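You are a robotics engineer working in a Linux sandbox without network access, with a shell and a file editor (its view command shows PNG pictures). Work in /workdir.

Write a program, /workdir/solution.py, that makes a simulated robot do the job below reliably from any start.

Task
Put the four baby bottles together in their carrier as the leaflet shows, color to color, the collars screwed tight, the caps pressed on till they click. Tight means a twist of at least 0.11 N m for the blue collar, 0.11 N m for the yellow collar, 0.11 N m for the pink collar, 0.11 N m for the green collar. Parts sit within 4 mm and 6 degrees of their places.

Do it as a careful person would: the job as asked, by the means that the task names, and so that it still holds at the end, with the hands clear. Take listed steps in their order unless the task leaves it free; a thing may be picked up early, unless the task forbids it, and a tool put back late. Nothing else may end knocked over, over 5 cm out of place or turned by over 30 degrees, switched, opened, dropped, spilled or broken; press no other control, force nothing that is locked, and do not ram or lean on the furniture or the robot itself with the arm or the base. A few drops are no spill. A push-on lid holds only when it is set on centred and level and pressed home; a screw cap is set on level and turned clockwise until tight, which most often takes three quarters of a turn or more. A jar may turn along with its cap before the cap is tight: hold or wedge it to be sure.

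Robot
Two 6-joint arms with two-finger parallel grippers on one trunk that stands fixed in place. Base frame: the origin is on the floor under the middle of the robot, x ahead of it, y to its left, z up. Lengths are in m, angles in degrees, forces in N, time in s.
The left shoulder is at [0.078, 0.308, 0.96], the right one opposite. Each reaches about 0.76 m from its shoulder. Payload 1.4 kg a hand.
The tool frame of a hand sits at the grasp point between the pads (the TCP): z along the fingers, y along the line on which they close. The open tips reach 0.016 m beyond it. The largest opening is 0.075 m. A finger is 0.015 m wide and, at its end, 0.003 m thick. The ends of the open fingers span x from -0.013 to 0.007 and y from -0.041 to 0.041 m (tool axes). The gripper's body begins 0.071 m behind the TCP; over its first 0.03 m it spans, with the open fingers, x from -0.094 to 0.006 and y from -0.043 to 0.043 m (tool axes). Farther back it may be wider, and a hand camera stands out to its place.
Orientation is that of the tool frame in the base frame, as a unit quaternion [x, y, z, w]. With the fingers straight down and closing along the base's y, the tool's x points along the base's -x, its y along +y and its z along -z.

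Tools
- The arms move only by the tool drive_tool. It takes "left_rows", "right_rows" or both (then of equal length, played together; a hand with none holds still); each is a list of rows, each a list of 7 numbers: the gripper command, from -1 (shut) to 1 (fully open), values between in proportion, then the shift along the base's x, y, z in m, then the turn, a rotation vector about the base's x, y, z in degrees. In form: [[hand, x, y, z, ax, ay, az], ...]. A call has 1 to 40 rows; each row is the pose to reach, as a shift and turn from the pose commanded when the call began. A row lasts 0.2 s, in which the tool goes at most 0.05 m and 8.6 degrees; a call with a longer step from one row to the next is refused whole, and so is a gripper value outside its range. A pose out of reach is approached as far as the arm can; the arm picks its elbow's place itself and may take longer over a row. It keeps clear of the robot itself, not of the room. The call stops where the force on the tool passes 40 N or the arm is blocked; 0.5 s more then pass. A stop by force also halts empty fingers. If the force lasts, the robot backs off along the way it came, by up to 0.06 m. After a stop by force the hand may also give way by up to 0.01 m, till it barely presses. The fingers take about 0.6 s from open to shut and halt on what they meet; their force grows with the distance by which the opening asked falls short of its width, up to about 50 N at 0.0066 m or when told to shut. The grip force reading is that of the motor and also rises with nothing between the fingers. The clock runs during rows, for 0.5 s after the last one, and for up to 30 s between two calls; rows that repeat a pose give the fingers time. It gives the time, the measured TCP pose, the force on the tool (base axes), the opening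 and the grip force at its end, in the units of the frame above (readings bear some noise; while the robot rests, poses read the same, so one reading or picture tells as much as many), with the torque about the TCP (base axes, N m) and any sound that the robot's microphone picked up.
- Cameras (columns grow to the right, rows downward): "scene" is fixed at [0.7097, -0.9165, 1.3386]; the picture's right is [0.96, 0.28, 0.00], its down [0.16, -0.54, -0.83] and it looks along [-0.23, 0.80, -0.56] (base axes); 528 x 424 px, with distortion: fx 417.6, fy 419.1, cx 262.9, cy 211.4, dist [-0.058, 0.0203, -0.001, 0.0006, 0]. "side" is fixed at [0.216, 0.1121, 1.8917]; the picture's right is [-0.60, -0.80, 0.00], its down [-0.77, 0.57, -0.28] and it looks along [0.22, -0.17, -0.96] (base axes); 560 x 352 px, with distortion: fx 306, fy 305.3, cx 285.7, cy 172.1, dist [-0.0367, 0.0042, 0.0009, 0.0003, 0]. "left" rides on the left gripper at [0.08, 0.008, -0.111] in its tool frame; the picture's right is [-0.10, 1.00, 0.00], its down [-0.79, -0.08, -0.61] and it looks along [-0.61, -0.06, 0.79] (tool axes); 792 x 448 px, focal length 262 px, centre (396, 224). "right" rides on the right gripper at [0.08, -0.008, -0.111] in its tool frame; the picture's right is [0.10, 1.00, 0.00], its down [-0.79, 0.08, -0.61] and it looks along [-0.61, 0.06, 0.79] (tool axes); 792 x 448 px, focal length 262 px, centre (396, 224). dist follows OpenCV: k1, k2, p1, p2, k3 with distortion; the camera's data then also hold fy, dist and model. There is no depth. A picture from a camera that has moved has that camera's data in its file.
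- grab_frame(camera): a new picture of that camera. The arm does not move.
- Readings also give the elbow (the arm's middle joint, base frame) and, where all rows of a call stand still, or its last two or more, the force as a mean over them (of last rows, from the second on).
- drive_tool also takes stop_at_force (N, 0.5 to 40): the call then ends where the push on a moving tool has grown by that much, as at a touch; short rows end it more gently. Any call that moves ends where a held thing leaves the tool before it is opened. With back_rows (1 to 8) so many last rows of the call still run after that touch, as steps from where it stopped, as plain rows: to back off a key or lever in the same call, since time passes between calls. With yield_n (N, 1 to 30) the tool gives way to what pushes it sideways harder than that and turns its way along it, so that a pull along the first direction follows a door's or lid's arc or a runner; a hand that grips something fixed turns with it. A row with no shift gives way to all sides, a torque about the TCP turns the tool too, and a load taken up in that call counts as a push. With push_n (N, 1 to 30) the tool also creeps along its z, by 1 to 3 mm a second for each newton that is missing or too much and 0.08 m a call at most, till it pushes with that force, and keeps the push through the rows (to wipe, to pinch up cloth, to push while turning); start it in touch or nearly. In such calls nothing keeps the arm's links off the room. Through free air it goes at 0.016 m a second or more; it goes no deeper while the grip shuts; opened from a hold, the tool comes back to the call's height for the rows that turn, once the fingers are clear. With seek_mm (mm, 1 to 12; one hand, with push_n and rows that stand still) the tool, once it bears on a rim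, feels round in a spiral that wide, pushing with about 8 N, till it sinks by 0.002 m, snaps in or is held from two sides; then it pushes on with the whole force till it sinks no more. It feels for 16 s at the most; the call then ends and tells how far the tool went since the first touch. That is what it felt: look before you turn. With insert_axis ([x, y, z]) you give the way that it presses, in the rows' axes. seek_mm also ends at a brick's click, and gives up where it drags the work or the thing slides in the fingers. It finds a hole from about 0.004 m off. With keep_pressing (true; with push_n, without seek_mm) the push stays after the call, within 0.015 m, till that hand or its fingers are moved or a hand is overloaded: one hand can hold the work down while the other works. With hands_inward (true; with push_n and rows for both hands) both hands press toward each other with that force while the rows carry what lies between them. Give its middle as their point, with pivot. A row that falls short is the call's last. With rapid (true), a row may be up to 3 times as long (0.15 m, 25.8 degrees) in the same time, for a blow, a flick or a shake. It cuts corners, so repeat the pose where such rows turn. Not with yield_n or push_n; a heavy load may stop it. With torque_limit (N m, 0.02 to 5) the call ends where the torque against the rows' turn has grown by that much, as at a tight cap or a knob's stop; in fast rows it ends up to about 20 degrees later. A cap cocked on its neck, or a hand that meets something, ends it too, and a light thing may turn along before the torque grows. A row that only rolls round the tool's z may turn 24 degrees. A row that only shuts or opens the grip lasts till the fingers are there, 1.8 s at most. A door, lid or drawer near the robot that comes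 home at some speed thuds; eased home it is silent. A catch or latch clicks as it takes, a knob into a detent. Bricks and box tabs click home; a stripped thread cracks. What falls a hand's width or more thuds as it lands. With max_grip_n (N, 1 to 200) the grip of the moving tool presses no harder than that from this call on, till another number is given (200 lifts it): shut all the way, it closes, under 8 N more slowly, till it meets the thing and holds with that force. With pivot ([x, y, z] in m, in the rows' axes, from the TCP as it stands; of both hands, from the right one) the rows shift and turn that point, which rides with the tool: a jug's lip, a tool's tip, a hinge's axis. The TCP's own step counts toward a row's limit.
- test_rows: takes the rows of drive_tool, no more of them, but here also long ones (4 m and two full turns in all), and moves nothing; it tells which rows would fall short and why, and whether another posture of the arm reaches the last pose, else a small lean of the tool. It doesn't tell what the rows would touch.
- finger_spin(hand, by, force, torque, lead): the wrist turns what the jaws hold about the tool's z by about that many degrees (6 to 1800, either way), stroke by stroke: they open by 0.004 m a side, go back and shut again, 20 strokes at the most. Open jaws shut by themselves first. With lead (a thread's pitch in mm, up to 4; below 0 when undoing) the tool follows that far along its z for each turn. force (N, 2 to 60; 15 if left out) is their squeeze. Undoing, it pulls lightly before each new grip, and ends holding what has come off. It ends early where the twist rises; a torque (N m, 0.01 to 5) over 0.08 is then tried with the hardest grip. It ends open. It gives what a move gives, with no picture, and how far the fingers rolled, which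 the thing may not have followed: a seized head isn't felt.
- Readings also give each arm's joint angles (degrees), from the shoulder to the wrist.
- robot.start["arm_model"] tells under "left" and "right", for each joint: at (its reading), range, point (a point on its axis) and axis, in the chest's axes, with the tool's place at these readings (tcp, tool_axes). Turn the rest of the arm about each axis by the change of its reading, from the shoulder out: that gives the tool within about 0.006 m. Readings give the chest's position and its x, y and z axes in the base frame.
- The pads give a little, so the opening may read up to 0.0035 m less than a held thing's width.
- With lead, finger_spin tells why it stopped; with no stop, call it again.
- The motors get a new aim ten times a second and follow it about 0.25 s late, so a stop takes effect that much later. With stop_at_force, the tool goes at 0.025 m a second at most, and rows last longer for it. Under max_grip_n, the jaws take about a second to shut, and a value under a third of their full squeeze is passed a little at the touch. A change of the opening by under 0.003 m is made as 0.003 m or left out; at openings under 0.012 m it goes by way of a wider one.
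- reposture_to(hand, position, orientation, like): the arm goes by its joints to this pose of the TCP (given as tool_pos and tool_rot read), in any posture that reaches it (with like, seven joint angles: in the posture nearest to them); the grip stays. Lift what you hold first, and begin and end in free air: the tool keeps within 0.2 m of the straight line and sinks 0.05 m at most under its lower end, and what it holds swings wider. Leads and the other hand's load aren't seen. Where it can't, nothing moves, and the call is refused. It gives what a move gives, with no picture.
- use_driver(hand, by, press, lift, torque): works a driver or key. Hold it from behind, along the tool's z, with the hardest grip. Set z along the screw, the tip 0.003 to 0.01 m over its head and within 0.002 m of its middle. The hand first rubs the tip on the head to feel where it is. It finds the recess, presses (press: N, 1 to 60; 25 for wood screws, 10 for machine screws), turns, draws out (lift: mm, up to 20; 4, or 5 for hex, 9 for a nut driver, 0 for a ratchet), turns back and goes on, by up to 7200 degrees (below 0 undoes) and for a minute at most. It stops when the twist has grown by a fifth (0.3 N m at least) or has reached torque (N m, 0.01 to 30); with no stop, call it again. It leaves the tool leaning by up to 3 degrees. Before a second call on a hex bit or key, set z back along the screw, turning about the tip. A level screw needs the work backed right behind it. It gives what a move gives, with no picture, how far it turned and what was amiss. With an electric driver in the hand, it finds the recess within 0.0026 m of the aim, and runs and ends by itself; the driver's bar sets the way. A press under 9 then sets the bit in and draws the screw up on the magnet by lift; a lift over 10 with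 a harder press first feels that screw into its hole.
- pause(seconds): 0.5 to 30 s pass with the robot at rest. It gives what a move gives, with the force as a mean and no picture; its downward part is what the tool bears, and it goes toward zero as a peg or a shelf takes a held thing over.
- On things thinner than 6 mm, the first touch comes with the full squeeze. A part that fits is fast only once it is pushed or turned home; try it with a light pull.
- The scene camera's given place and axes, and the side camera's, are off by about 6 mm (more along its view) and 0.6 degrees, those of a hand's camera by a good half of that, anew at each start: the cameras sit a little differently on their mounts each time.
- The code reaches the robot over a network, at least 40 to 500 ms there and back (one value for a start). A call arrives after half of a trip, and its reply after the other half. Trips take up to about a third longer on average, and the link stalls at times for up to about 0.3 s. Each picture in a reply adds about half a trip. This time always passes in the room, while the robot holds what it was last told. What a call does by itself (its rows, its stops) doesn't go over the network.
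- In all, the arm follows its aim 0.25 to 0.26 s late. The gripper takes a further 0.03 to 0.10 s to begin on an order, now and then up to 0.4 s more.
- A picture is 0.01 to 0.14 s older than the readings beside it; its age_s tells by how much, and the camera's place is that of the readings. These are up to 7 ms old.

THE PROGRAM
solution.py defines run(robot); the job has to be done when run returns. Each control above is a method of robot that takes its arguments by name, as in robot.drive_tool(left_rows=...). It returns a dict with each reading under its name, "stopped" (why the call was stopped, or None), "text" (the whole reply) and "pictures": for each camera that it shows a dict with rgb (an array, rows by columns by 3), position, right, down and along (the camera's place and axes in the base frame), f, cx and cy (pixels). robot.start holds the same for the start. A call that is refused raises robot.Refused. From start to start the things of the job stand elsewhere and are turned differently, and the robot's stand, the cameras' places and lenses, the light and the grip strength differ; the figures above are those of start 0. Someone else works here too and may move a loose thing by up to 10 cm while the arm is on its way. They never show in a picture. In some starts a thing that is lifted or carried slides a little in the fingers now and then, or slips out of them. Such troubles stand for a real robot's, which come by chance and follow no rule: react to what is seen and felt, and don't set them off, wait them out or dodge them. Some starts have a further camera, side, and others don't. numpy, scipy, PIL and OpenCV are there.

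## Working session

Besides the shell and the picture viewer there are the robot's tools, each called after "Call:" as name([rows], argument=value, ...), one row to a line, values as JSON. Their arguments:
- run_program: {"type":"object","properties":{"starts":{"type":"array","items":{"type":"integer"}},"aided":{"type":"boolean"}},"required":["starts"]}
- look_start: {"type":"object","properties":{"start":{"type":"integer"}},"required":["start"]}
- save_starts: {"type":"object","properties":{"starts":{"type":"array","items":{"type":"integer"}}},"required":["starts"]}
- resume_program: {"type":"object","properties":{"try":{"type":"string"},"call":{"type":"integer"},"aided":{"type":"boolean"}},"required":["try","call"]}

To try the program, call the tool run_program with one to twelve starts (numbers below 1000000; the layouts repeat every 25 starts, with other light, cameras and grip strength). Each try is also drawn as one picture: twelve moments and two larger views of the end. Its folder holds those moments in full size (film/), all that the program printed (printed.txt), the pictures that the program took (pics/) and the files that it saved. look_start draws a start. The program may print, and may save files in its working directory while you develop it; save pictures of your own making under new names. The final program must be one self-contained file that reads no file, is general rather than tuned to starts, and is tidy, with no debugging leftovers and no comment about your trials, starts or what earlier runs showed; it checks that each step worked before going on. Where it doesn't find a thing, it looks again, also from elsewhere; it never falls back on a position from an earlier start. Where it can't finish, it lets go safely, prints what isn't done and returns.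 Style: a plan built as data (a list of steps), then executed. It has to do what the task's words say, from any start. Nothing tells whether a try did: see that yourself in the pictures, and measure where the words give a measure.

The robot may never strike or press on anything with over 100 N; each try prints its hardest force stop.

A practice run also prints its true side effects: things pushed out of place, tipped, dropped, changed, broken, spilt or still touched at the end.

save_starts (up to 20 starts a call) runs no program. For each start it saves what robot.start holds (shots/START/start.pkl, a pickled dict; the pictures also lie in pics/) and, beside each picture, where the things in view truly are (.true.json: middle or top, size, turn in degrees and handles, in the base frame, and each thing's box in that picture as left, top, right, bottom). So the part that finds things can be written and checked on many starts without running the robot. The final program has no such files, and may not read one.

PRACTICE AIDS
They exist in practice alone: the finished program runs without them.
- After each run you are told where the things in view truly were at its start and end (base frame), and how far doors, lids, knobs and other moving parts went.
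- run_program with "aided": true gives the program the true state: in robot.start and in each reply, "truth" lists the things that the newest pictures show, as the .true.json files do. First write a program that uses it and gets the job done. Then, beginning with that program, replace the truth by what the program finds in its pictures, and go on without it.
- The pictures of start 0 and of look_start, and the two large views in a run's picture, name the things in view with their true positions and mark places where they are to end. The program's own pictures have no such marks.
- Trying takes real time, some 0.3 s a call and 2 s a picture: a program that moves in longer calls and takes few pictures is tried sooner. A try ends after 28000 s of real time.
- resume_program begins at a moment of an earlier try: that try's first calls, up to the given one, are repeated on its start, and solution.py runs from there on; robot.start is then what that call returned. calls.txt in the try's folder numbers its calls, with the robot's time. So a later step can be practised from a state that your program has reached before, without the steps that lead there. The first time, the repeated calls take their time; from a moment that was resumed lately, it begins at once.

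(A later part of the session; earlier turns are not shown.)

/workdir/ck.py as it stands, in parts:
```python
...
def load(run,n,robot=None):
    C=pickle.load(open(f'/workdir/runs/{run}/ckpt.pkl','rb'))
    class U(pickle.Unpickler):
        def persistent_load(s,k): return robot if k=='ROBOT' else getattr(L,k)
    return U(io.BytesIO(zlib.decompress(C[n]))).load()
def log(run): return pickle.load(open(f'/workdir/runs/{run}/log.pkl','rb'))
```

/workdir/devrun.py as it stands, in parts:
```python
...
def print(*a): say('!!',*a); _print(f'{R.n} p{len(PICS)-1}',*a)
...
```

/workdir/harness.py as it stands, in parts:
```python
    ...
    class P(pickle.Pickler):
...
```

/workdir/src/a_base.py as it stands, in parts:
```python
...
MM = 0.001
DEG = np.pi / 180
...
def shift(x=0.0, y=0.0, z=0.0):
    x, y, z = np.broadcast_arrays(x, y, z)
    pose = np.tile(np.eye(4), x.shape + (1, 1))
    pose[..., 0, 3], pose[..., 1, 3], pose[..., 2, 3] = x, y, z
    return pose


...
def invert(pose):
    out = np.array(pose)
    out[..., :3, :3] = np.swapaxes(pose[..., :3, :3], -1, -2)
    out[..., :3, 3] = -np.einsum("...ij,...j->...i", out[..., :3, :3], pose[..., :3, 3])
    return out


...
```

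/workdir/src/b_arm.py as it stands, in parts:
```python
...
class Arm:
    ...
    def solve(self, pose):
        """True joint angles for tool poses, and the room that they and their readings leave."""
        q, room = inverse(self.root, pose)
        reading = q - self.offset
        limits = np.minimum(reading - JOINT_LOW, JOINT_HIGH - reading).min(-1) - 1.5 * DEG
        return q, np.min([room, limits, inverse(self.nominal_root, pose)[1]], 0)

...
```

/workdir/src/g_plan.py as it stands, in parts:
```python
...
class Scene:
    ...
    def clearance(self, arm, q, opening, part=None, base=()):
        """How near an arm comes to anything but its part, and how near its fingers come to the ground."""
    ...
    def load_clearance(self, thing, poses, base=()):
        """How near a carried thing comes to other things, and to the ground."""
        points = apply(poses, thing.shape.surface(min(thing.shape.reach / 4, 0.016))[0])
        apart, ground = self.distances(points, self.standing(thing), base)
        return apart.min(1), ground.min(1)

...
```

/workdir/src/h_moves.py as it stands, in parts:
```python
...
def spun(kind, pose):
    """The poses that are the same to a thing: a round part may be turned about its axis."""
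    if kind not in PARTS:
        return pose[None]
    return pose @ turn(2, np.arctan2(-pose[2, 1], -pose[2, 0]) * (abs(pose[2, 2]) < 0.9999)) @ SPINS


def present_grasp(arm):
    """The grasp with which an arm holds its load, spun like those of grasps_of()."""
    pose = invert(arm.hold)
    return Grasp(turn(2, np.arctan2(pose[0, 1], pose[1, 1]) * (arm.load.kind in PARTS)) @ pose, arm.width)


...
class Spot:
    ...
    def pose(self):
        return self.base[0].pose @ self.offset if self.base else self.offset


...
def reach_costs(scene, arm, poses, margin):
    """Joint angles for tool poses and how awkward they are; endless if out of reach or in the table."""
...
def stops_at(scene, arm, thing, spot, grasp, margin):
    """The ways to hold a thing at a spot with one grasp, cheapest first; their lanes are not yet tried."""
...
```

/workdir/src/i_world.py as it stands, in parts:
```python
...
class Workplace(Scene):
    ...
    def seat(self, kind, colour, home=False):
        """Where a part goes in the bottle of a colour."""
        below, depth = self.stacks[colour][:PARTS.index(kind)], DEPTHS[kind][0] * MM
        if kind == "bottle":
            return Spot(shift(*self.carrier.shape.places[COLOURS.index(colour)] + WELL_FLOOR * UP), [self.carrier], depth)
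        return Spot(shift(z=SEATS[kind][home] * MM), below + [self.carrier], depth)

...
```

```bash
cd /workdir && cat src/g_plan.py harness.py devrun.py ck.py around.py build.py
```

```text
# ---------------------------------------------------------------- room to move

def finger_points():
    levels = np.array([16.5, 11, 5, -1, -7, -13, -21, -29, -38, -45, -52, -61])
    backs = np.interp(levels, (-52, -38, -12, 16.5), (-88, -54, -30, -5.5))
    thick = np.interp(levels, (-52, -38, -12, 16.5), (24, 19, 8, 2.5))
    return MM * np.array([(x, y, z) for z, back, t in zip(levels, backs, thick) for y in (0, t)
                          for x in np.linspace(back, 6.3, int((6.3 - back) / (9 if z > -15 else 16)) + 2)])


FINGER_POINTS = finger_points()
FINGER_EDGES = MM * np.r_[np.linspace((-5.5, 2.5, 16.5), (-88, 24, -52), 6), np.linspace((6.3, 2.5, 16.5), (6.3, 24, -52), 3)]
# Balls that cover the arm, as x, y, z and radius (mm) in the frames of chain().
BALLS = {
    6: [(x, y, -75, 15) for x in (-81, -62, -44, -25, -7) for y in (-31, -10, 10, 31)]
    + [(-44, 0, z, 32) for z in range(-105, -190, -20)] + [(-75, 0, -102, 26), (86, 0, -121, 22)]
    + [(x, 0, -123, 12) for x in range(-5, 70, 16)],
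    4: [(-45, 0, 0, 36), (-72, 0, 0, 36)],
    3: [(0, 0, 0, 42), (-50, 0, 20, 32)],
    2: [(-60, 0, z, 36) for z in range(50, 230, 35)] + [(0, 0, 0, 48)],
    1: [(0, 0, z, 42) for z in range(80, 240, 40)],
}
PLATFORM = np.array([0.155, 0.45, 0.865])
AMPLE = 0.03


def arm_balls(root, q, opening, finger=FINGER_POINTS):
    """Centres and radii of balls that cover an arm; the fingers' points come first."""
    frames = chain(root, q)
    finger = finger + [0, opening / 2, 0]
    groups = [(6, np.c_[np.r_[finger, finger * [1, -1, 1]], np.zeros(2 * len(finger))])]
    groups += [(link, np.array(balls) * MM) for link, balls in BALLS.items()]
    return (np.concatenate([apply(frames[..., link, :, :], balls[:, :3]) for link, balls in groups], -2),
            np.concatenate([balls[:, 3] for _, balls in groups]))


def body_room(arm, other, q, opening):
    """How far an arm keeps from where it would halt short of the platform, itself or the parked other arm."""
    points, radii = arm_balls(arm.nominal_root, q - arm.offset, opening, FINGER_EDGES)
    hand, upper_arm = np.s_[:-len(BALLS[2] + BALLS[1])], np.s_[:-len(BALLS[1])]
    gaps = np.linalg.norm(np.maximum(np.abs(points) - PLATFORM, 0), axis=2) - radii
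    room = gaps[:, upper_arm].min(1) - 0.018
    frames = chain(arm.nominal_root, q - arm.offset)
    for link, low, high, reserve in ((0, -0.1, -0.02, 0.062), (1, 0, LINKS[1, 2], 0.045)):
        local = apply(invert(frames[:, link]), points[:, hand])
        local[..., 2] -= local[..., 2].clip(low, high)
        room = np.minimum(room, (np.linalg.norm(local, axis=2) - radii[hand]).min(1) - reserve)
    centres, sizes = arm_balls(other.nominal_root, other.parked - other.offset, FULL_OPEN, FINGER_EDGES)
    close = np.linalg.norm(frames[:, 6, None, :3, 3] - centres, axis=2).min(1) < 0.3
    gaps = np.linalg.norm(points[close, :, None] - centres, axis=3) - radii[:, None] - sizes
    room[close] = np.minimum(room[close], gaps.min((1, 2), initial=1) - 0.038)
    return room


class Scene:
    """What stands in the workplace, and how much room it leaves."""

    def __init__(self, arms, table):
        self.arms, self.table, self.things = arms, table, []
        self.clutter = KDTree(np.zeros((1, 3)))

    def other(self, arm):
        return self.arms[arm is self.arms[0]]

    def standing(self, *besides):
        """The things whose places are known and that no hand holds."""
        besides += tuple(arm.load for arm in self.arms)
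        return [thing for thing in self.things if thing.pose is not None and thing not in besides]

    def distances(self, points, things, base=()):
        """From points to the nearest of the things, and to the ground: table, boards and the things of base."""
        flat = points.reshape(-1, 3)
        apart, ground = np.full(len(flat), 1.0), flat[:, 2] - self.table
        low, high = flat.min(0), flat.max(0)
        for thing in things:
            extent = apply(thing.pose, thing.shape.surface(thing.shape.reach / 2)[0])
            first, last = extent.min(0) - 0.07, extent.max(0) + 0.07
            if (first < high).all() and (last > low).all():
                near = np.flatnonzero((flat[:, 0] > first[0]) & (flat[:, 0] < last[0]) & (flat[:, 1] > first[1])
                                      & (flat[:, 1] < last[1]) & (flat[:, 2] < last[2]))
                out = ground if thing.kind == "board" or thing in base else apart
                out[near] = np.minimum(out[near], thing.shape.distance(apply(invert(thing.pose), flat[near])))
        return apart.reshape(points.shape[:-1]), ground.reshape(points.shape[:-1])

    def clearance(self, arm, q, opening, part=None, base=()):
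        """How near an arm comes to anything but its part, and how near its fingers come to the ground."""
        points, radii = arm_balls(arm.root, q, opening)
        apart, ground = self.distances(points, self.standing(part), base)
        fingers = 2 * len(FINGER_POINTS)
        apart[:, fingers:] = np.minimum(apart[:, fingers:], ground[:, fingers:])
        coarse = np.r_[0:fingers:9, fingers:len(radii)]
        clutter = self.clutter.query(points[:, coarse], distance_upper_bound=0.1)[0] - radii[coarse] - 0.02
        body = body_room(arm, self.other(arm), q, opening)
        return np.min([(apart - radii).min(1), clutter.min(1), body], 0).clip(max=AMPLE), ground[:, :fingers].min(1)

    def can_push(self, arm, poses, opening, force):
        """Whether the commands for a push at poses stay within reach and off the robot's body."""
        q = arm.solve(poses)[0]
        q = q + arm.give(q, force)
        return (arm.solve(forward(arm.root, q))[1] > 0) & (body_room(arm, self.other(arm), q, opening) > 4 * MM)

    def load_clearance(self, thing, poses, base=()):
        """How near a carried thing comes to other things, and to the ground."""
        points = apply(poses, thing.shape.surface(min(thing.shape.reach / 4, 0.016))[0])
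        apart, ground = self.distances(points, self.standing(thing), base)
        return apart.min(1), ground.min(1)

    def travel_room(self, arm, q, opening):
        """The room that an arm and its load have on the way."""
        room = np.minimum(*self.clearance(arm, q, opening))
        if arm.load:
            room = np.minimum(room, np.minimum(*self.load_clearance(arm.load, forward(arm.root, q) @ arm.hold)))
        return room

    def passable(self, arm, opening, start, end, margin, ends):
        """Whether the straight way through the joints keeps a margin, which narrows to the room at its two ends."""
        tips = forward(arm.root, np.array([start, end]))[:, :3, 3]
        length = np.linalg.norm(tips[1] - tips[0]) + 0.15 * np.abs(end - start).max()
        share = np.linspace(0, 1, int(length / 0.012) + 3)
        needed = np.minimum(margin, np.minimum(ends[0] + 0.1 * length * share, ends[1] + 0.1 * length * (1 - share)))
        q = start + share[:, None] * (end - start)
        return all((self.travel_room(arm, q[part], opening) >= needed[part]).all() for part in (np.s_[1::4], np.s_[:]))

    def waypoints(self, arm, start, goal, count):
        """Random joint angles between and around two sets: higher, to the side, and leaning outward."""
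        random = np.random.default_rng(count)
        q = start + random.choice([0, 0, 0.2, 0.5, 0.8, 1, 1], (count, 1)) * (goal - start)
        q[:, 4:] *= random.choice([1, 1, 0.5, 0], (count, 2))
        poses, size = forward(arm.root, q), random.uniform(0.15, 1, (count, 1))
        across = unit(np.cross(poses[:, :3, 3] - arm.root[:3, 3], UP))
        poses[:, :3, :3] = (Rotation.from_rotvec(across * size * random.uniform(-0.3, 0.9, (count, 1))).as_matrix()
                            @ poses[:, :3, :3])
        poses[:, :3, 3] += size * random.uniform([-0.13, -0.13, -0.02], [0.13, 0.13, 0.2], (count, 3))
        q, room = arm.solve(poses)
        return q[room > 0]

    def route(self, arm, goal, opening):
        """Joint angles by way of which an arm gets to the goal's: two trees grow till they share a waypoint."""
        def length(a, b):
            return np.linalg.norm((a - b) * [1, 1.3, 1, 0.6, 0.5, 0.3], axis=-1)

        for margin, count in ((0.018, 200), (0.014, 600), (0.007, 900)):
            nodes = np.array([arm.q, goal])
            rooms = self.travel_room(arm, nodes, opening) - 3 * MM
            passable = cache(lambda i, j: self.passable(arm, opening, nodes[i], nodes[j], margin, rooms[[i, j]]))
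            if passable(0, 1):
                return [goal]
            more = self.waypoints(arm, *nodes, count)
            more = more[self.travel_room(arm, more, opening) > margin + 2 * MM]
            nodes = np.r_[nodes, more[np.argsort(length(more, nodes[0]) + length(more, goal))]]
            rooms, trees = np.r_[rooms, np.ones(len(more))], [{0: [0]}, {1: [1]}]
            for new in range(2, len(nodes)):
                for root, tree in enumerate(trees):
                    near = [root] + sorted(tree, key=lambda old: length(nodes[old], nodes[new]))[:2]
                    for old in islice((old for old in near if passable(old, new)), 1):
                        tree[new] = tree[old] + [new]
                if all(new in tree for tree in trees):
                    rest, path = trees[0][new][1:-1] + trees[1][new][::-1], [0]
                    while rest:
                        far = max(k for k in range(len(rest)) if k == 0 or passable(path[-1], rest[k]))
                        path, rest = path + [rest[far]], rest[far + 1:]
                    return list(nodes[path[1:]])
        raise Hindered(f"the {arm.name} arm finds no clear way")

# ---- dev harness
import pickle,time,io,zlib,base64
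np.set_printoptions(precision=1,suppress=True,linewidth=170)
PICS=[];REPLIES=[];CKPT={};DETAIL=[]
def dumps(obj):
    G=globals()
    class P(pickle.Pickler):
        def persistent_id(s,o):
            if type(o).__name__ in('Spy','FakeRobot','Robot'): return 'ROBOT'
            if isinstance(o,type) and G.get(o.__name__) is o and o.__module__==Thing.__module__: return o.__name__
    b=io.BytesIO(); P(b).dump(obj); return zlib.compress(b.getvalue(),1)
def loads(data,robot):
    G=globals()
    class U(pickle.Unpickler):
        def persistent_load(s,n): return robot if n=='ROBOT' else G[n]
    return U(io.BytesIO(zlib.decompress(data))).load()

class Spy:
    def __init__(s,r,n=0): s.r=r; s.start=r.start; s.Refused=r.Refused; s.n=n; s.truth=r.start.get('truth',[]); s.t=0
    def __getattr__(s,name):
        def f(**k):
            s.n+=1; o=getattr(s.r,name)(**k)
            if o.get('truth'): s.truth=o['truth']
            if name!='grab_frame':
                s.t=o.get('time_s',s.t); o.pop('pictures',None)
                REPLIES.append((s.n,name,k,{a:b for a,b in o.items() if a!='truth'}))
                extra=[l for l in o['text'].split('\n') if not l.startswith(('left_','right_','time_s','chest','stops so far')) and 'joints allow a turn' not in l]
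                if any(extra): say('   ##',' | '.join(extra)[:300])
            return o
        return f
R=H=None; _print=print
def say(*a): DETAIL.append(f'{R.n} t{R.t:.0f} p{len(PICS)-1} '+' '.join(map(str,a)))
def print(*a): say('!!',*a); _print(f'{R.n} p{len(PICS)-1}',*a)
def true_of(th):
    c=[t for t in R.truth if th.kind in t['name'].split()[-1] and (th.colour not in COLOURS or th.colour in t['name'])]
    if not c or th.pose is None: return ''
    m=th.middle+(th.kind=='carrier')*.015*UP; t=min(c,key=lambda t:np.linalg.norm(m-t['centre'])); d=(m-t['centre'])*1e3
    return f" T{d} tilt {th.tilt/DEG:.0f}/{t['tilt']}" if np.linalg.norm(d)<40 or th.colour in COLOURS else ' T?'
def wrap(cls,name):
    def deco(g):
        f=getattr(cls,name); setattr(cls,name,lambda *a,**k:g(f,*a,**k))
    return deco
def snap(): return [(t.kind,t.colour,t.pose.copy()) for t in H.world.things if t.pose is not None]
@wrap(Arm,'look')
def _(f,a):
    v=f(a); PICS.append(dict(hand=a.name,angles=v.angles,opening=v.opening,pose=v.pose,mount=a.mount,note='',things=[],n=R.n,truth=R.truth,focal=v.focal,all=snap(),fits=[])); return v
@wrap(Workplace,'fit')
def _(f,w,th,views,leeway,moves):
    t0=time.process_time(); o=f(w,th,views,leeway,moves); new=replace(th,pose=o.pose); held=any(a.load is th for a in w.arms); P=PICS[-1]
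    R3=views[0].tool[:3,:3].T if held else np.eye(3)
    say(f"   {'hold' if held else 'sight'} {th} s{o.support:.2f} n{o.edges} p{paint_match(new,views,w.standing(th))[0]:.2f} d{R3@(new.middle-th.middle)*1e3} a{angle_between(new.pose[:3,2],th.pose[:3,2])/DEG:.1f}"+true_of(new)+(' MULTI' if time.process_time()-t0>.25 else ''))
    P['fits'].append(dict(thing=(th.kind,th.colour,th.pose.copy()),riders=[(t.kind,t.colour,t.pose.copy()) for t in w.riders(th)],pose=o.pose,support=o.support,held=held))
    P['things']+=[(t.kind,t.colour,o.pose@invert(th.pose)@t.pose) for t in [th,*w.riders(th)]]; P['note']+=f'{th.kind[:3]}{o.support:.2f} '; return o
@wrap(Workplace,'sits')
def _(f,w,part,colour,views,*l):
    o=f(w,part,colour,views,*l); seat=w.seat(part.kind,colour,part in w.fast).pose; tr=replace(part,pose=seat); O=w.standing(part); V=best_views(tr,views,O,6)
    fit=fit_edges(tr,V,O,[2*MM]*3+[3*DEG]*3,3,9); tr.pose=fit.pose; miss=apply(invert(seat)@fit.pose,part.shape.middle)-part.shape.middle
    say(f'   sits {part} {o} s{fit.support:.2f} n{fit.edges} miss{miss*1e3} a{angle_between(fit.pose[:3,2],seat[:3,2])/DEG:.1f}'+true_of(tr))
    PICS[-1]['things'].insert(0,(part.kind,part.colour,fit.pose)); PICS[-1]['note']+=f'sits{o}'; return o
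@wrap(Workplace,'locate')
def _(f,w,views):
    lost=[t for t in w.things if t.pose is None]; f(w,views)
    say('located',[f'{t} {"NONE" if t.pose is None else np.round(t.middle*1e3)}' for t in lost if len(lost)<15 or t.pose is None])
@wrap(Arm,'shut')
def _(f,a,force): f(a,force); say(f'   shut {a.opening*1e3:.1f} f{a.reply[a.name+"_grasp_force"]} z{a.pose[2,3]*1e3:.1f}')
@wrap(Arm,'bear')
def _(f,a,P,F): f(a,P,F); say(f'   bear {np.reshape(F,(-1,3))[-1]} F{a.force} Mz{a.moment[2]:.2f} d{(a.pose[:3,3]-P[-1][:3,3])*1e3}')
@wrap(Arm,'slide')
def _(f,a,goal,speed=.5,**k):
    f(a,goal,speed,**k)
    if speed<.16: say(f'   slid miss{(a.pose[:3,3]-goal[:3,3])*1e3} F{a.force}')
@wrap(Hands,'take')
def _(f,h,m): say(f'  take {m.thing} {m.arm.name} cost{m.cost:.1f} w{m.grasp.width*1e3:.0f} lean{np.arctan2(m.grasp.pose[0,2],-m.grasp.pose[2,2])/DEG:.0f} at{m.thing.middle*1e3} tilt{m.thing.tilt/DEG:.0f} lane{m.stop.lane*1e3} open{m.stop.opening*1e3:.0f}'); f(h,m)
@wrap(Hands,'lay')
def _(f,h,a,spot): say(f'  lay {a.load} at{spot.pose[:3,3]*1e3}'); f(h,a,spot)
def ckpt(h,label): CKPT[R.n]=dumps(h); say('CKPT',label)
for _n in('fetch','put','screw','press','inspect'):
    @wrap(Hands,_n)
    def _(f,h,kind,colour,_n=_n):
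        ckpt(h,f'{_n} {kind} {colour}')
        if R.n>=STOP_AT or (_n,kind) == STOP_STEP: raise KeyboardInterrupt
        f(h,kind,colour)
@wrap(Hands,'get_clear')
def _(f,h): say('CLEAR'); f(h)
@wrap(Hands,'survey')
def _(f,h):
    say('SURVEY')
    if h.surveys>=MAX_SURVEYS: raise KeyboardInterrupt
    return f(h)
STOP_AT=1500; MAX_SURVEYS=4; STOP_STEP=None; EXPERIMENT=None
_run=run; _init=Hands.__init__
def run(robot):
    global R,H
    R=Spy(robot,RESUME[0] if RESUME else 0)
    def init(h,r):
        global H
        H=h
        if RESUME: h.__dict__.update(loads(RESUME[1],R).__dict__); Hands.explore=lambda *a:None; Hands.fetch=Hands.fetch if RESUME[0]<62 else Hands.explore
        else: _init(h,r)
    Hands.__init__=init
    try: EXPERIMENT(Hands(R)) if EXPERIMENT else _run(R)
    except KeyboardInterrupt: pass
    finally:
        _print(f'calls {R.n} t{R.t:.0f} cpu {time.process_time():.0f}')
        pickle.dump((PICS,REPLIES),open('log.pkl','wb')); pickle.dump(CKPT,open('ckpt.pkl','wb')); open('detail.txt','w').write('\n'.join(DETAIL)+'\n')
"""load checkpoints offline: L,H=load('026_start102',604)"""
import pickle,io,zlib,types,sys,os
import numpy as np
np.set_printoptions(precision=1,suppress=True,linewidth=190)
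def lib():
    m=types.ModuleType('lib'); sys.modules['lib']=m
    for f in sorted(os.listdir('/workdir/src')):
        if f[1]=='_' and f.endswith('.py'): exec(compile(open('/workdir/src/'+f).read(),'/workdir/src/'+f,'exec'),m.__dict__)
    return m
L=lib()
def load(run,n,robot=None):
    C=pickle.load(open(f'/workdir/runs/{run}/ckpt.pkl','rb'))
    class U(pickle.Unpickler):
        def persistent_load(s,k): return robot if k=='ROBOT' else getattr(L,k)
    return U(io.BytesIO(zlib.decompress(C[n]))).load()
def log(run): return pickle.load(open(f'/workdir/runs/{run}/log.pkl','rb'))
import sys
run,a,b=sys.argv[1],int(sys.argv[2]),int(sys.argv[3])
import re
for l in open(f'runs/{run}/detail.txt'):
    if l.strip() and l.split()[0].isdigit() and a<=int(l.split()[0])<=b: print(re.sub(r' +',' ',l.rstrip())[:190])
"""build.py final | dev[:EXPFILE] [RUN CALL] [NAME=VALUE...]"""
import sys,base64,pickle,os
MODS=[m[:-3] for m in sorted(os.listdir('src')) if m[1]=='_' and m.endswith('.py')]
if __name__=='__main__':
    s=''.join(open(f'src/{m}.py').read() for m in MODS)
    args=[a for a in sys.argv[1:] if '=' not in a]
    if args[0]!='final':
        s+=open('harness.py').read()
        if len(args)>1:
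            C=pickle.load(open(f'runs/{args[1]}/ckpt.pkl','rb')); n=int(args[2])
            s+='\nRESUME=(%d,base64.b64decode(%r))\n'%(n,base64.b64encode(C[n]))
        else: s+='\nRESUME=None\n'
        s+=open('devrun.py').read()
        if ':' in args[0]: s+=open(args[0].split(':')[1]+'.py').read()
        s+=''.join(a+'\n' for a in sys.argv[1:] if '=' in a)
    open('solution.py','w').write(s)
```

```bash
cd /workdir && python around.py 029_start130 528 680 | cut -c1-170 | head -90
```

```text
528 t1074 p122 bear [-0. 0. -0.] F[-3.4 3.4 0.8] Mz0.05 d[-0. -0.8 -0.2]
532 t1081 p123 sight pink bottle s0.49 n276 p0.77 d[ 0.6 1.2 -0.3] a0.2 T[-0.4 0.7 -0.5] tilt 0/0 MULTI
532 t1081 p123 sits pink collar True s0.62 n132 miss[ 0.1 -0.6 0.9] a2.1
532 t1081 p123 CKPT put collar green
532 t1081 p123 take green collar right cost0.0 w48 lean7 at[ 328.1 -169.1 758.4] tilt0 lane[ 0. 0. 32.] open64
535 t1088 p124 sight green collar s0.55 n193 p0.63 d[1. 0.2 0.6] a0.1
537 t1092 p124 slid miss[0.5 1.5 0.1] F[0. 0. 2.1]
538 t1094 p124 shut 47.3 f15.0 z769.0
540 t1096 p125 hold green collar s0.52 n174 p0.55 d[-1.1 0.4 1.1] a2.6
540 t1096 p125 lay green collar at[362.7 11.8 862.6]
540 t1096 p125 !! Could not put the green collar: the green collar cannot be set down as it is held.
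540 t1096 p125 CLEAR
541 t1098 p125 shut 47.3 f15.3 z799.5
544 t1102 p125 slid miss[ 1.4 -0.2 1. ] F[-0.1 -0.2 1.1]
546 t1106 p125 SURVEY
604 t1193 p153 sight blue bottle s0.60 n361 p1.00 d[ 0.6 0.4 -0.3] a0.3 T[-0.6 0.5 -0.4] tilt 0/0
604 t1193 p153 sits blue collar True s0.57 n418 miss[-1.1 -0.8 -0.4] a0.5 T[-1.3 1.3 -1.2] tilt 1/0
604 t1193 p153 sight yellow bottle s0.62 n721 p0.94 d[ 0.2 0.5 -2. ] a0.3 T[-1.4 -0.1 -0.7] tilt 0/0
604 t1193 p153 sits yellow collar True s0.56 n540 miss[ 0. 0.4 -0.1] a0.2 T[-1.2 0.2 -1.3] tilt 0/0
604 t1193 p153 sight pink bottle s0.55 n906 p0.95 d[-0.9 -0.1 -0.8] a0.2 T[-0.4 0.3 -1.1] tilt 0/0
604 t1193 p153 sits pink collar True s0.59 n601 miss[ 0. -0.4 0. ] a0.9
604 t1193 p153 sight green bottle s0.54 n1151 p0.96 d[-2.1 1.8 -0.1] a1.1 T[-1.2 0.4 -0.5] tilt 1/0
604 t1193 p153 sits beige nipple True s0.51 n703 miss[ 0.6 -0.2 -0.1] a0.5 T[-1.1 0.2 -0.5] tilt 1/0
604 t1193 p153 located []
604 t1193 p153 CKPT put collar green
604 t1193 p153 take green collar right cost0.0 w48 lean7 at[ 352.3 -108.5 758.4] tilt0 lane[ 0. 0. 32.] open64
606 t1204 p154 sight green collar s0.55 n190 p0.56 d[1.3 0.6 0.3] a0.0
609 t1209 p154 slid miss[-2.9 0.1 -3.1] F[ 0.1 -1.1 0.5]
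611 t1213 p154 shut 47.3 f11.6 z773.0
613 t1214 p155 hold green collar s0.57 n181 p0.64 d[0.2 0.4 1. ] a2.0
613 t1214 p155 lay green collar at[361.9 12.4 862.6]
613 t1214 p155 !! Could not put the green collar: the green collar cannot be set down as it is held.
613 t1214 p155 CLEAR
614 t1216 p155 shut 47.3 f11.6 z800.4
617 t1222 p155 slid miss[-1. 1.5 0. ] F[-0.3 -0.5 0.5]
619 t1225 p155 SURVEY
677 t1313 p183 sight blue bottle s0.63 n579 p1.00 d[-0.2 0.2 -0.8] a0.3 T[-1.1 1. -1.2] tilt 0/0
677 t1313 p183 sits blue collar True s0.67 n317 miss[-0.3 -0.3 0.6] a1.1 T[-1.4 1.5 -1. ] tilt 1/0
677 t1313 p183 sight yellow bottle s0.63 n538 p0.96 d[ 1.1 0.3 -0.2] a0.4 T[-0.7 0.4 -1. ] tilt 0/0
677 t1313 p183 sits yellow collar True s0.65 n465 miss[ 0. 0.1 -0.2] a0.1 T[-1. 0.7 -1.7] tilt 1/0
677 t1313 p183 sight pink bottle s0.61 n933 p0.97 d[ 0.5 -0.6 0.1] a0.2 T[-0.2 -0. -0.9] tilt 0/0
677 t1313 p183 sits pink collar True s0.61 n607 miss[-0.1 -0.5 0.1] a1.1
677 t1313 p183 sight green bottle s0.53 n1070 p0.96 d[ 0.5 -0.4 0.2] a1.4 T[-1.1 0.2 -0.3] tilt 1/0
677 t1313 p183 sits beige nipple True s0.47 n719 miss[ 0.3 0. -0.4] a1.0 T[-0.9 -0. -0.5] tilt 0/0
677 t1313 p183 located []
677 t1313 p183 CKPT put collar green
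677 t1313 p183 take green collar right cost0.0 w48 lean7 at[ 354.4 -107.7 758.4] tilt0 lane[ 0. 0. 32.] open64
679 t1324 p184 sight green collar s0.57 n192 p0.58 d[1. 0.7 0.6] a0.1
```

```bash
cd /workdir && cat src/e_fit.py | sed -n 1,135p; cat dry.py
```

```text
# ---------------------------------------------------------------- fitting shapes to edges

EDGE_COLOURS = np.array([[0.25, 0.4, 0.15], [0.9, -0.9, 0], [0.35, 0.35, -0.7]], np.float32)


def sample(image, pixels):
    """Interpolated values of a picture at pixels of shape (n, m, 2)."""
    return cv2.remap(image, pixels.astype(np.float32), None, cv2.INTER_LINEAR,
                     borderMode=cv2.BORDER_REPLICATE)


def blocked(thing, eye, points, margin):
    """Whether a thing lies between an eye and the points."""
    hidden = np.zeros(len(points), bool)
    back = invert(thing.pose)
    points = apply(back, points)
    rays = unit(apply(back, eye) - points)
    to_middle = thing.shape.middle - points
    nearest = (to_middle * rays).sum(1)
    chord = (thing.shape.reach + 2 * MM) ** 2 - (to_middle ** 2).sum(1) + nearest ** 2
    chord = np.sqrt(np.maximum(chord, 0))
    near = np.flatnonzero((chord > 0) & (nearest + chord > 2 * MM))
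    if len(near):
        first = np.maximum(nearest - chord, 2 * MM + 2 * max(margin, 0))[near]
        steps = first[:, None] + (nearest[near] + chord[near] - first)[:, None] * np.linspace(0, 1, 36) ** 1.4
        path = points[near, None] + rays[near, None] * steps[..., None]
        hidden[near] = thing.shape.distance(path).min(1) < margin
    return hidden


def in_sight(view, points, others=()):
    """Whether points lie in the picture, hidden neither by the hand nor by other things."""
    pixels = view.project(points)
    seen = (pixels > 4).all(1) & (pixels < 2 * view.centre - 4).all(1)
    seen[seen] = ~hand_hides(view, points[seen])
    for other in others:
        seen[seen] = ~blocked(other, view.eye, points[seen], 0.6 * MM)
    return seen


def in_the_way(view, thing, others):
    """The other things that may hide some of a thing."""
    ray = thing.middle - view.eye
    found = []
    for other in others:
        if other is not thing and other.pose is not None and other.kind != "board":
            share = np.clip((other.middle - view.eye) @ ray / (ray @ ray), 0, 1)
            apart = np.linalg.norm(view.eye + share * ray - other.middle)
            if apart < other.shape.reach + share * thing.shape.reach:
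                found.append(other)
    return found


def visible_contour(view, thing, others):
    """Points and directions (the thing's axes) of the edges that a view shows."""
    points, directions = thing.shape.contour(apply(invert(thing.pose), view.eye))
    world = apply(thing.pose, points)
    seen = in_sight(view, world, in_the_way(view, thing, others))
    seen[seen] = ~blocked(thing, view.eye, world[seen], -0.45 * MM)
    return points[seen], directions[seen]


def edge_offsets(view, pixels, normals, spread):
    """Distance along each normal to the likeliest edge, and that edge's contrast."""
    if "smooth" not in view.cache:
        view.cache["smooth"] = cv2.GaussianBlur(view.rgb, (0, 0), 0.6)
    half = int(2 * spread + 2.5)
    steps = np.arange(-half, half + 1)
    lines = pixels[:, None] + normals[:, None] * steps[:, None]
    sideways = 1.3 * normals[:, None, ::-1] * [1, -1]
    colours = sum(sample(view.cache["smooth"], lines + k * sideways).astype(np.float32)
                  for k in (-1, 0, 1)) / 3
    contrast = np.linalg.norm((colours[:, 2:] - colours[:, :-2]) @ EDGE_COLOURS.T, axis=2)
    contrast /= colours.mean((1, 2))[:, None] + 25
    before, here, after = contrast[:, :-2], contrast[:, 1:-1], contrast[:, 2:]
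    offsets = steps[2:-2] + 0.5 * (after - before) / np.maximum(2 * here - before - after, 1e-6)
    peaks = np.where((here >= before) & (here > after), here, 0)
    best = (np.sqrt(peaks) * np.exp(-0.5 * (offsets / spread) ** 2)).argmax(1)
    rows = np.arange(len(best))
    return offsets[rows, best].clip(-half, half), peaks[rows, best]


@dataclass
class Fit:
    """A fitted pose, the share of its edge points that the pictures bear out, and how many were in sight."""
    pose: np.ndarray
    support: float
    edges: int


def joint_contour(view, thing, riders, others):
    """The visible edges of a thing and of those that ride on it, in the thing's axes."""
    points, directions = [], []
    for member in [thing, *riders]:
        own, place = visible_contour(view, member, [thing, *riders, *others]), invert(thing.pose) @ member.pose
        points.append(apply(place, own[0]))
        directions.append(own[1] @ place[:3, :3].T)
    return np.concatenate(points), np.concatenate(directions)


def fit_edges(thing, views, others, leeway, slack=3.0, rounds=8, riders=()):
    """Move a thing, with those that ride on it, until its edges lie on those in the pictures.

    leeway: how far its middle and its turn (base axes) may stray; slack: search range in pixels."""
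    start, moved = thing.pose, Thing(thing.kind, thing.colour, thing.pose)
    others = [other for other in others if other is not thing and other not in riders]
    prior = np.linalg.inv(leeway) if np.ndim(leeway) == 2 else np.diag(np.asarray(leeway) ** -2.0)
    for k, spread in enumerate(np.geomspace(slack, 1.0, rounds)):
        if k % 3 == 0:
            carried = [replace(rider, pose=moved.pose @ invert(start) @ rider.pose) for rider in riders]
            contours = [joint_contour(view, moved, carried, others) for view in views]
        middle = moved.middle
        normal, backed, count = prior.copy(), 0.0, 0
        pull = -prior @ np.r_[middle - thing.middle, rotvec_of(moved.pose @ invert(start))]
        for view, (points, directions) in zip(views, contours):
            if not len(points):
                continue
            points = apply(moved.pose, points)
            flat, slopes = pixel_sensitivity(view.pose, points)
            along = np.einsum("nij,nj->ni", slopes, directions @ moved.pose[:3, :3].T)
            across = unit(along)[:, ::-1] * [1, -1]
            offsets, contrast = edge_offsets(view, flat * view.focal + view.centre, across, spread)
            by_shift = np.einsum("ni,nij->nj", across, slopes) * view.focal
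            rows = np.c_[by_shift, np.cross(points - middle, by_shift)]
            clear = contrast ** 2 / (contrast ** 2 + 0.06 ** 2)
            weight = clear / (1 + (offsets / (0.6 * spread)) ** 2)
            normal += (rows.T * weight) @ rows
            pull += rows.T @ (weight * offsets)
            backed += (clear * np.exp(-0.5 * (offsets / 0.8) ** 2)).sum()
            count += len(points)
        step = np.linalg.solve(normal, pull)
        moved.pose = shift(*(middle + step[:3])) @ pose_of((0, 0, 0), step[3:]) @ shift(*-middle) @ moved.pose
    return Fit(rigid(moved.pose), backed / max(count, 1), count)
"""kinematic dry run over dev worlds: dry.py [-v] idx..."""
from dev import *
from build import MODS
import io,contextlib
L=lib(*MODS,'debug'); from lib import *
exec(open('harness.py').read(),L.__dict__)
VERB='-v' in sys.argv; G=types.SimpleNamespace(t=0,calls=0,looks=0,s='',width=0,turn=0)
def send(a,commands,grips=None,**o):
    grips=np.broadcast_to(a.grip if grips is None else grips,len(commands)); G.t+=.2*len(commands)+.9; G.calls+=1
    P=forward(a.nominal_root,np.array([a.command,*commands]))
    assert np.linalg.norm(np.diff(P[:,:3,3],axis=0),axis=1).max()<.05 and np.linalg.norm(rotvec_of(P[1:]@invert(P[:-1])),axis=1).max()<8.6*DEG
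    for c in commands: a.reading=np.clip(a.reading,c-FRICTION_LAG,c+FRICTION_LAG)
    a.command=np.array(commands[-1]); a.grip=float(grips[-1]); a.opening=G.width if a.grip==-1 else (a.grip+1)/2*FULL_OPEN
Arm.send=send
def look(a): G.looks+=1; G.t+=.3
Arm.look=look
_bear=Arm.bear
def bear(a,P,F):
    _bear(a,P,0*np.asarray(F)); a.moment=np.array([0,0,.3 if np.linalg.norm(np.reshape(F,(-1,3))[-1])>25 else .05]); a.heard='snap'
Arm.bear=bear
Workplace.sight=Workplace.sight_load=Workplace.review=lambda *a:None
def sits(w,part,colour,views,l=1): part.pose=w.seat(part.kind,colour,part in w.fast).pose; return True
Workplace.sits=sits
Hands.survey=lambda h:h.park(); Hands.explore=lambda *a:None
_take=Hands.take
def take(h,m):
    G.width=m.grasp.width; lean=np.arctan2(m.grasp.pose[0,2],-m.grasp.pose[2,2])/DEG
    G.s+=f' {m.thing.kind[:3]}{m.arm.name[0].upper()}{m.cost:.1f}'+(f'/{lean:.0f}°' if abs(lean)>20 else '')+(f'/w{m.grasp.width*1e3:.0f}' if m.thing.kind in ZONES and abs(m.grasp.width*1e3-ZONES[m.thing.kind][0][0])>1 else ''); _take(h,m)
Hands.take=take
_shunt=Hands.shunt
def shunt(h,m,spot): G.s+=' ['; _shunt(h,m,spot); G.s+=f' ->{spot.pose[0,3]:.2f},{spot.pose[1,3]:.2f} t{m.thing.tilt/DEG:.0f}]'
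Hands.shunt=shunt
_stroke=Hands.stroke
def stroke(h,*a): o=_stroke(h,*a); G.width=.048; G.s+=f' S{o[0].name[0].upper()}{len(o[1])*6}/{np.arccos(-o[1][0][2,2])/DEG:.0f}'; return o
Hands.stroke=stroke
def pr(*a): G.s+=' !!'+' '.join(map(str,a)).replace('Could not ','').replace('the ','')[:40]+'!!'
L.print=pr
import os
DEV=DEV+[f'028_start{k}' for k in (112,113,114,115,117,118,119,120)]+sorted(x[5:] for x in glob.glob('runs/029_start*'))
def setup(p):
    r=FakeRobot(layout(p)); r.Refused=ZeroDivisionError
    if os.path.exists(f'runs/{p}/world.pkl'): W=L.loads(open(f'runs/{p}/world.pkl','rb').read(),r)
    else: C=pickle.load(open(f'runs/{p}/ckpt.pkl','rb')); W=L.loads(C[min(C)],r).world
    pass; global J; J=Job(r); h=J.hands; h.arms=W.arms; h.world=W
    W.cluttered=W.clutter.query(W.floor+.03*UP,distance_upper_bound=.04)[0]<1
    for a in h.arms:
        a.reading=a.parked-a.offset; a.command=a.reading.copy(); a.moment=np.zeros(3); a.shunned=[]; a.astray=False
    for t in W.parts: t.pose=W.grounded(t)
    return h
if __name__=='__main__':
  from maps import draw
  import cv2
  for i in [int(x) for x in sys.argv[1:] if x[0]!='-']:
    p=DEV[i]; h=setup(p); W=h.world; G.t=G.calls=G.looks=0; G.s=''; t0=time.time()
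    im=[draw(L,W.things,str(layout(p)))]
    if '-c' in sys.argv:
        c0=carrier_costs(W,W.carrier,W.carrier.pose[None])[0]
        try: h.fetch('carrier','')
        except Failed as e: pr(e)
        G.s+=f' cost {c0:.1f}->{carrier_costs(W,W.carrier,W.carrier.pose[None])[0]:.1f} {reaches(W,apply(W.carrier.pose,W.carrier.shape.places))}'.replace('\n','')
        cv2.imwrite(f'tmp/m{i:02d}.png',draw(L,W.things,str(layout(p))))
    else:
        try: J.work(); J.finish()
        except Exception as e:
            import traceback; traceback.print_exc()
    print(f'L{layout(p)} cpu{time.time()-t0:.0f} t{G.t:.0f} calls{G.calls} looks{G.looks}:',G.s,flush=True)
```

```bash
cd /workdir && cat > t57.py <<'E'
from ck import *
from lib import *
run,ck,pic=sys.argv[1],int(sys.argv[2]),int(sys.argv[3])
H=load(run,ck); P,R=log(run); W=H.world
p=P[pic]; arm=[a for a in H.arms if a.name==p['hand']][0]
f=p['fits'][0]; th=[t for t in W.parts if (t.kind,t.colour)==f['thing'][:2]][0]
tool=p['pose']@invert(p['mount']); arm.load=th; th.pose=f['pose']; arm.hold=invert(tool)@th.pose; arm.width=.0485
spot=W.seat(th.kind,th.colour); g=present_grasp(arm)
print(arm.name,g.pose*1e3)
for m in (4,2,-.5):
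    poses=spun(th.kind,spot.pose)@g.pose
    q,c=reach_costs(W,arm,poses,m*MM); ok=np.isfinite(c)
    cl,gr=W.clearance(arm,q[ok],.0645,th,spot.base)
    print(m,'clear',cl*1e3,'\n ground',gr*1e3)
    S=stops_at(W,arm,th,spot,g,m*MM); print(len(S))
    for stop in S[:6]:
        steps=np.arange(0,.19,.008); way=spot.pose[:3,2]; moves=shift(*np.outer(way,steps))
        q,room=arm.solve(moves@stop.pose); clear,ground=W.clearance(arm,q,stop.opening,th,spot.base); load,below=W.load_clearance(th,moves@spot.pose,spot.base)
        print(' room',room[:14]/DEG,'\n clear',clear[:14]*1e3,'\n load',load[:14]*1e3,'\n below',below[:14]*1e3,'\n ground',ground[:14]*1e3)
    break
E
OMP_NUM_THREADS=1 python t57.py 029_start130 532 125 | head -50
```

```text
right [[-996.3    0.    85.4   -0.3]
 [  -0.4 1000.    -5.1   -0.3]
 [ -85.4   -5.2 -996.3   20.4]
 [   0.     0.     0.  1000. ]]
4 clear [30.  30.  30.  30.  30.  28.5 25.4 24.2 24.7 24.1 22.7 22.8 17.7 17.9 24.2 24.5 29.8 30.  30.  25.9 24.7 19.2 17.5 21.1] 
 ground [13.5 13.5 13.5 13.5 13.5 13.5 13.5 13.5 13.5 13.5 13.5 13.5 13.5 13.5 13.5 13.5 13.5 13.5 13.5 13.5 13.5 13.5 13.5 13.5]
24
 room [ 10.    9.3   8.5   7.7   6.9   4.9   2.7   0.4  -2.2  -5.1  -8.5 -13.3 -18.5 -19.2] 
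 clear [17.7 21.8 27.  30.  30.  30.  30.  30.  30.  30.  30.  30.  25.  23.5] 
 load [35.8 35.9 37.3 40.4 43.8 48.  53.1 56.5 58.8 62.  65.9 70.2 75.2 80.6] 
 below [ 1.   2.6  5.9  7.6 10.8 14.1 15.5 18.7 23.3 29.4 36.2 43.5 50.9 58.5] 
 ground [13.5 14.  17.1 19.6 22.4 26.6 27.5 30.5 34.5 39.6 45.5 52.  58.  63.5]
 room [ 10.    9.3   8.5   7.7   6.9   4.8   2.6   0.3  -2.3  -5.1  -8.6 -13.4 -18.6 -19.3] 
 clear [22.8 26.3 29.7 30.  30.  30.  30.  30.  30.  30.  30.  30.  25.2 23.7] 
 load [35.8 35.9 37.3 40.4 43.8 48.  53.1 56.5 58.8 62.  65.9 70.2 75.2 80.6] 
 below [ 1.   2.6  5.9  7.6 10.8 14.1 15.5 18.7 23.3 29.4 36.2 43.5 50.9 58.5] 
 ground [13.5 14.  17.1 19.6 22.4 26.6 27.5 30.5 34.5 39.6 45.5 52.  57.7 63.1]
 room [ 10.1   9.4   8.7   7.9   7.    5.1   2.9   0.6  -2.   -4.8  -8.1 -12.6 -18.6 -19.3] 
 clear [17.9 23.  28.3 30.  30.  30.  30.  30.  30.  30.  30.  30.  30.  30. ] 
 load [35.8 35.9 37.3 40.4 43.8 48.  53.1 56.5 58.8 62.  65.9 70.2 75.2 80.6] 
 below [ 1.   2.6  5.9  7.6 10.8 14.1 15.5 18.7 23.3 29.4 36.2 43.5 50.9 58.5] 
 ground [13.5 14.  17.1 19.6 22.4 26.6 27.5 30.5 34.5 39.6 45.5 52.  58.4 63.7]
 room [ 10.1   9.4   8.7   7.9   6.9   4.8   2.6   0.3  -2.2  -5.   -8.4 -12.9 -18.8 -19.5] 
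 clear [22.7 25.6 29.1 30.  30.  30.  30.  30.  30.  30.  30.  30.  30.  30. ] 
 load [35.8 35.9 37.3 40.4 43.8 48.  53.1 56.5 58.8 62.  65.9 70.2 75.2 80.6] 
 below [ 1.   2.6  5.9  7.6 10.8 14.1 15.5 18.7 23.3 29.4 36.2 43.5 50.9 58.5] 
 ground [13.5 14.  17.1 19.6 22.4 26.6 27.5 30.5 34.5 39.6 45.5 52.  57.6 62.6]
 room [ 10.4   9.7   9.    8.2   7.3   5.3   3.1   0.8  -1.7  -4.4  -7.5 -11.6 -18.9 -19.6] 
 clear [24.2 29.  30.  30.  30.  30.  30.  30.  30.  30.  30.  30.  30.  30. ] 
 load [35.8 35.9 37.3 40.4 43.8 48.  53.1 56.5 58.8 62.  65.9 70.2 75.2 80.6] 
 below [ 1.   2.6  5.9  7.6 10.8 14.1 15.5 18.7 23.3 29.4 36.2 43.5 50.9 58.5] 
 ground [13.5 14.  17.1 19.6 22.4 26.6 27.5 30.5 34.5 39.6 45.5 52.  58.7 64. ]
 room [ 10.4   9.7   9.    8.2   6.9   4.9   2.7   0.4  -2.1  -4.8  -8.  -12.  -19.2 -19.9] 
 clear [24.1 25.4 28.8 30.  30.  30.  30.  30.  30.  30.  30.  30.  30.  30. ] 
 load [35.8 35.9 37.3 40.4 43.8 48.  53.1 56.5 58.8 62.  65.9 70.2 75.2 80.6] 
 below [ 1.   2.6  5.9  7.6 10.8 14.1 15.5 18.7 23.3 29.4 36.2 43.5 50.9 58.5] 
 ground [13.5 14.  17.1 19.6 22.4 26.6 27.5 30.5 34.5 39.6 45.5 52.  58.4 62.9]
```

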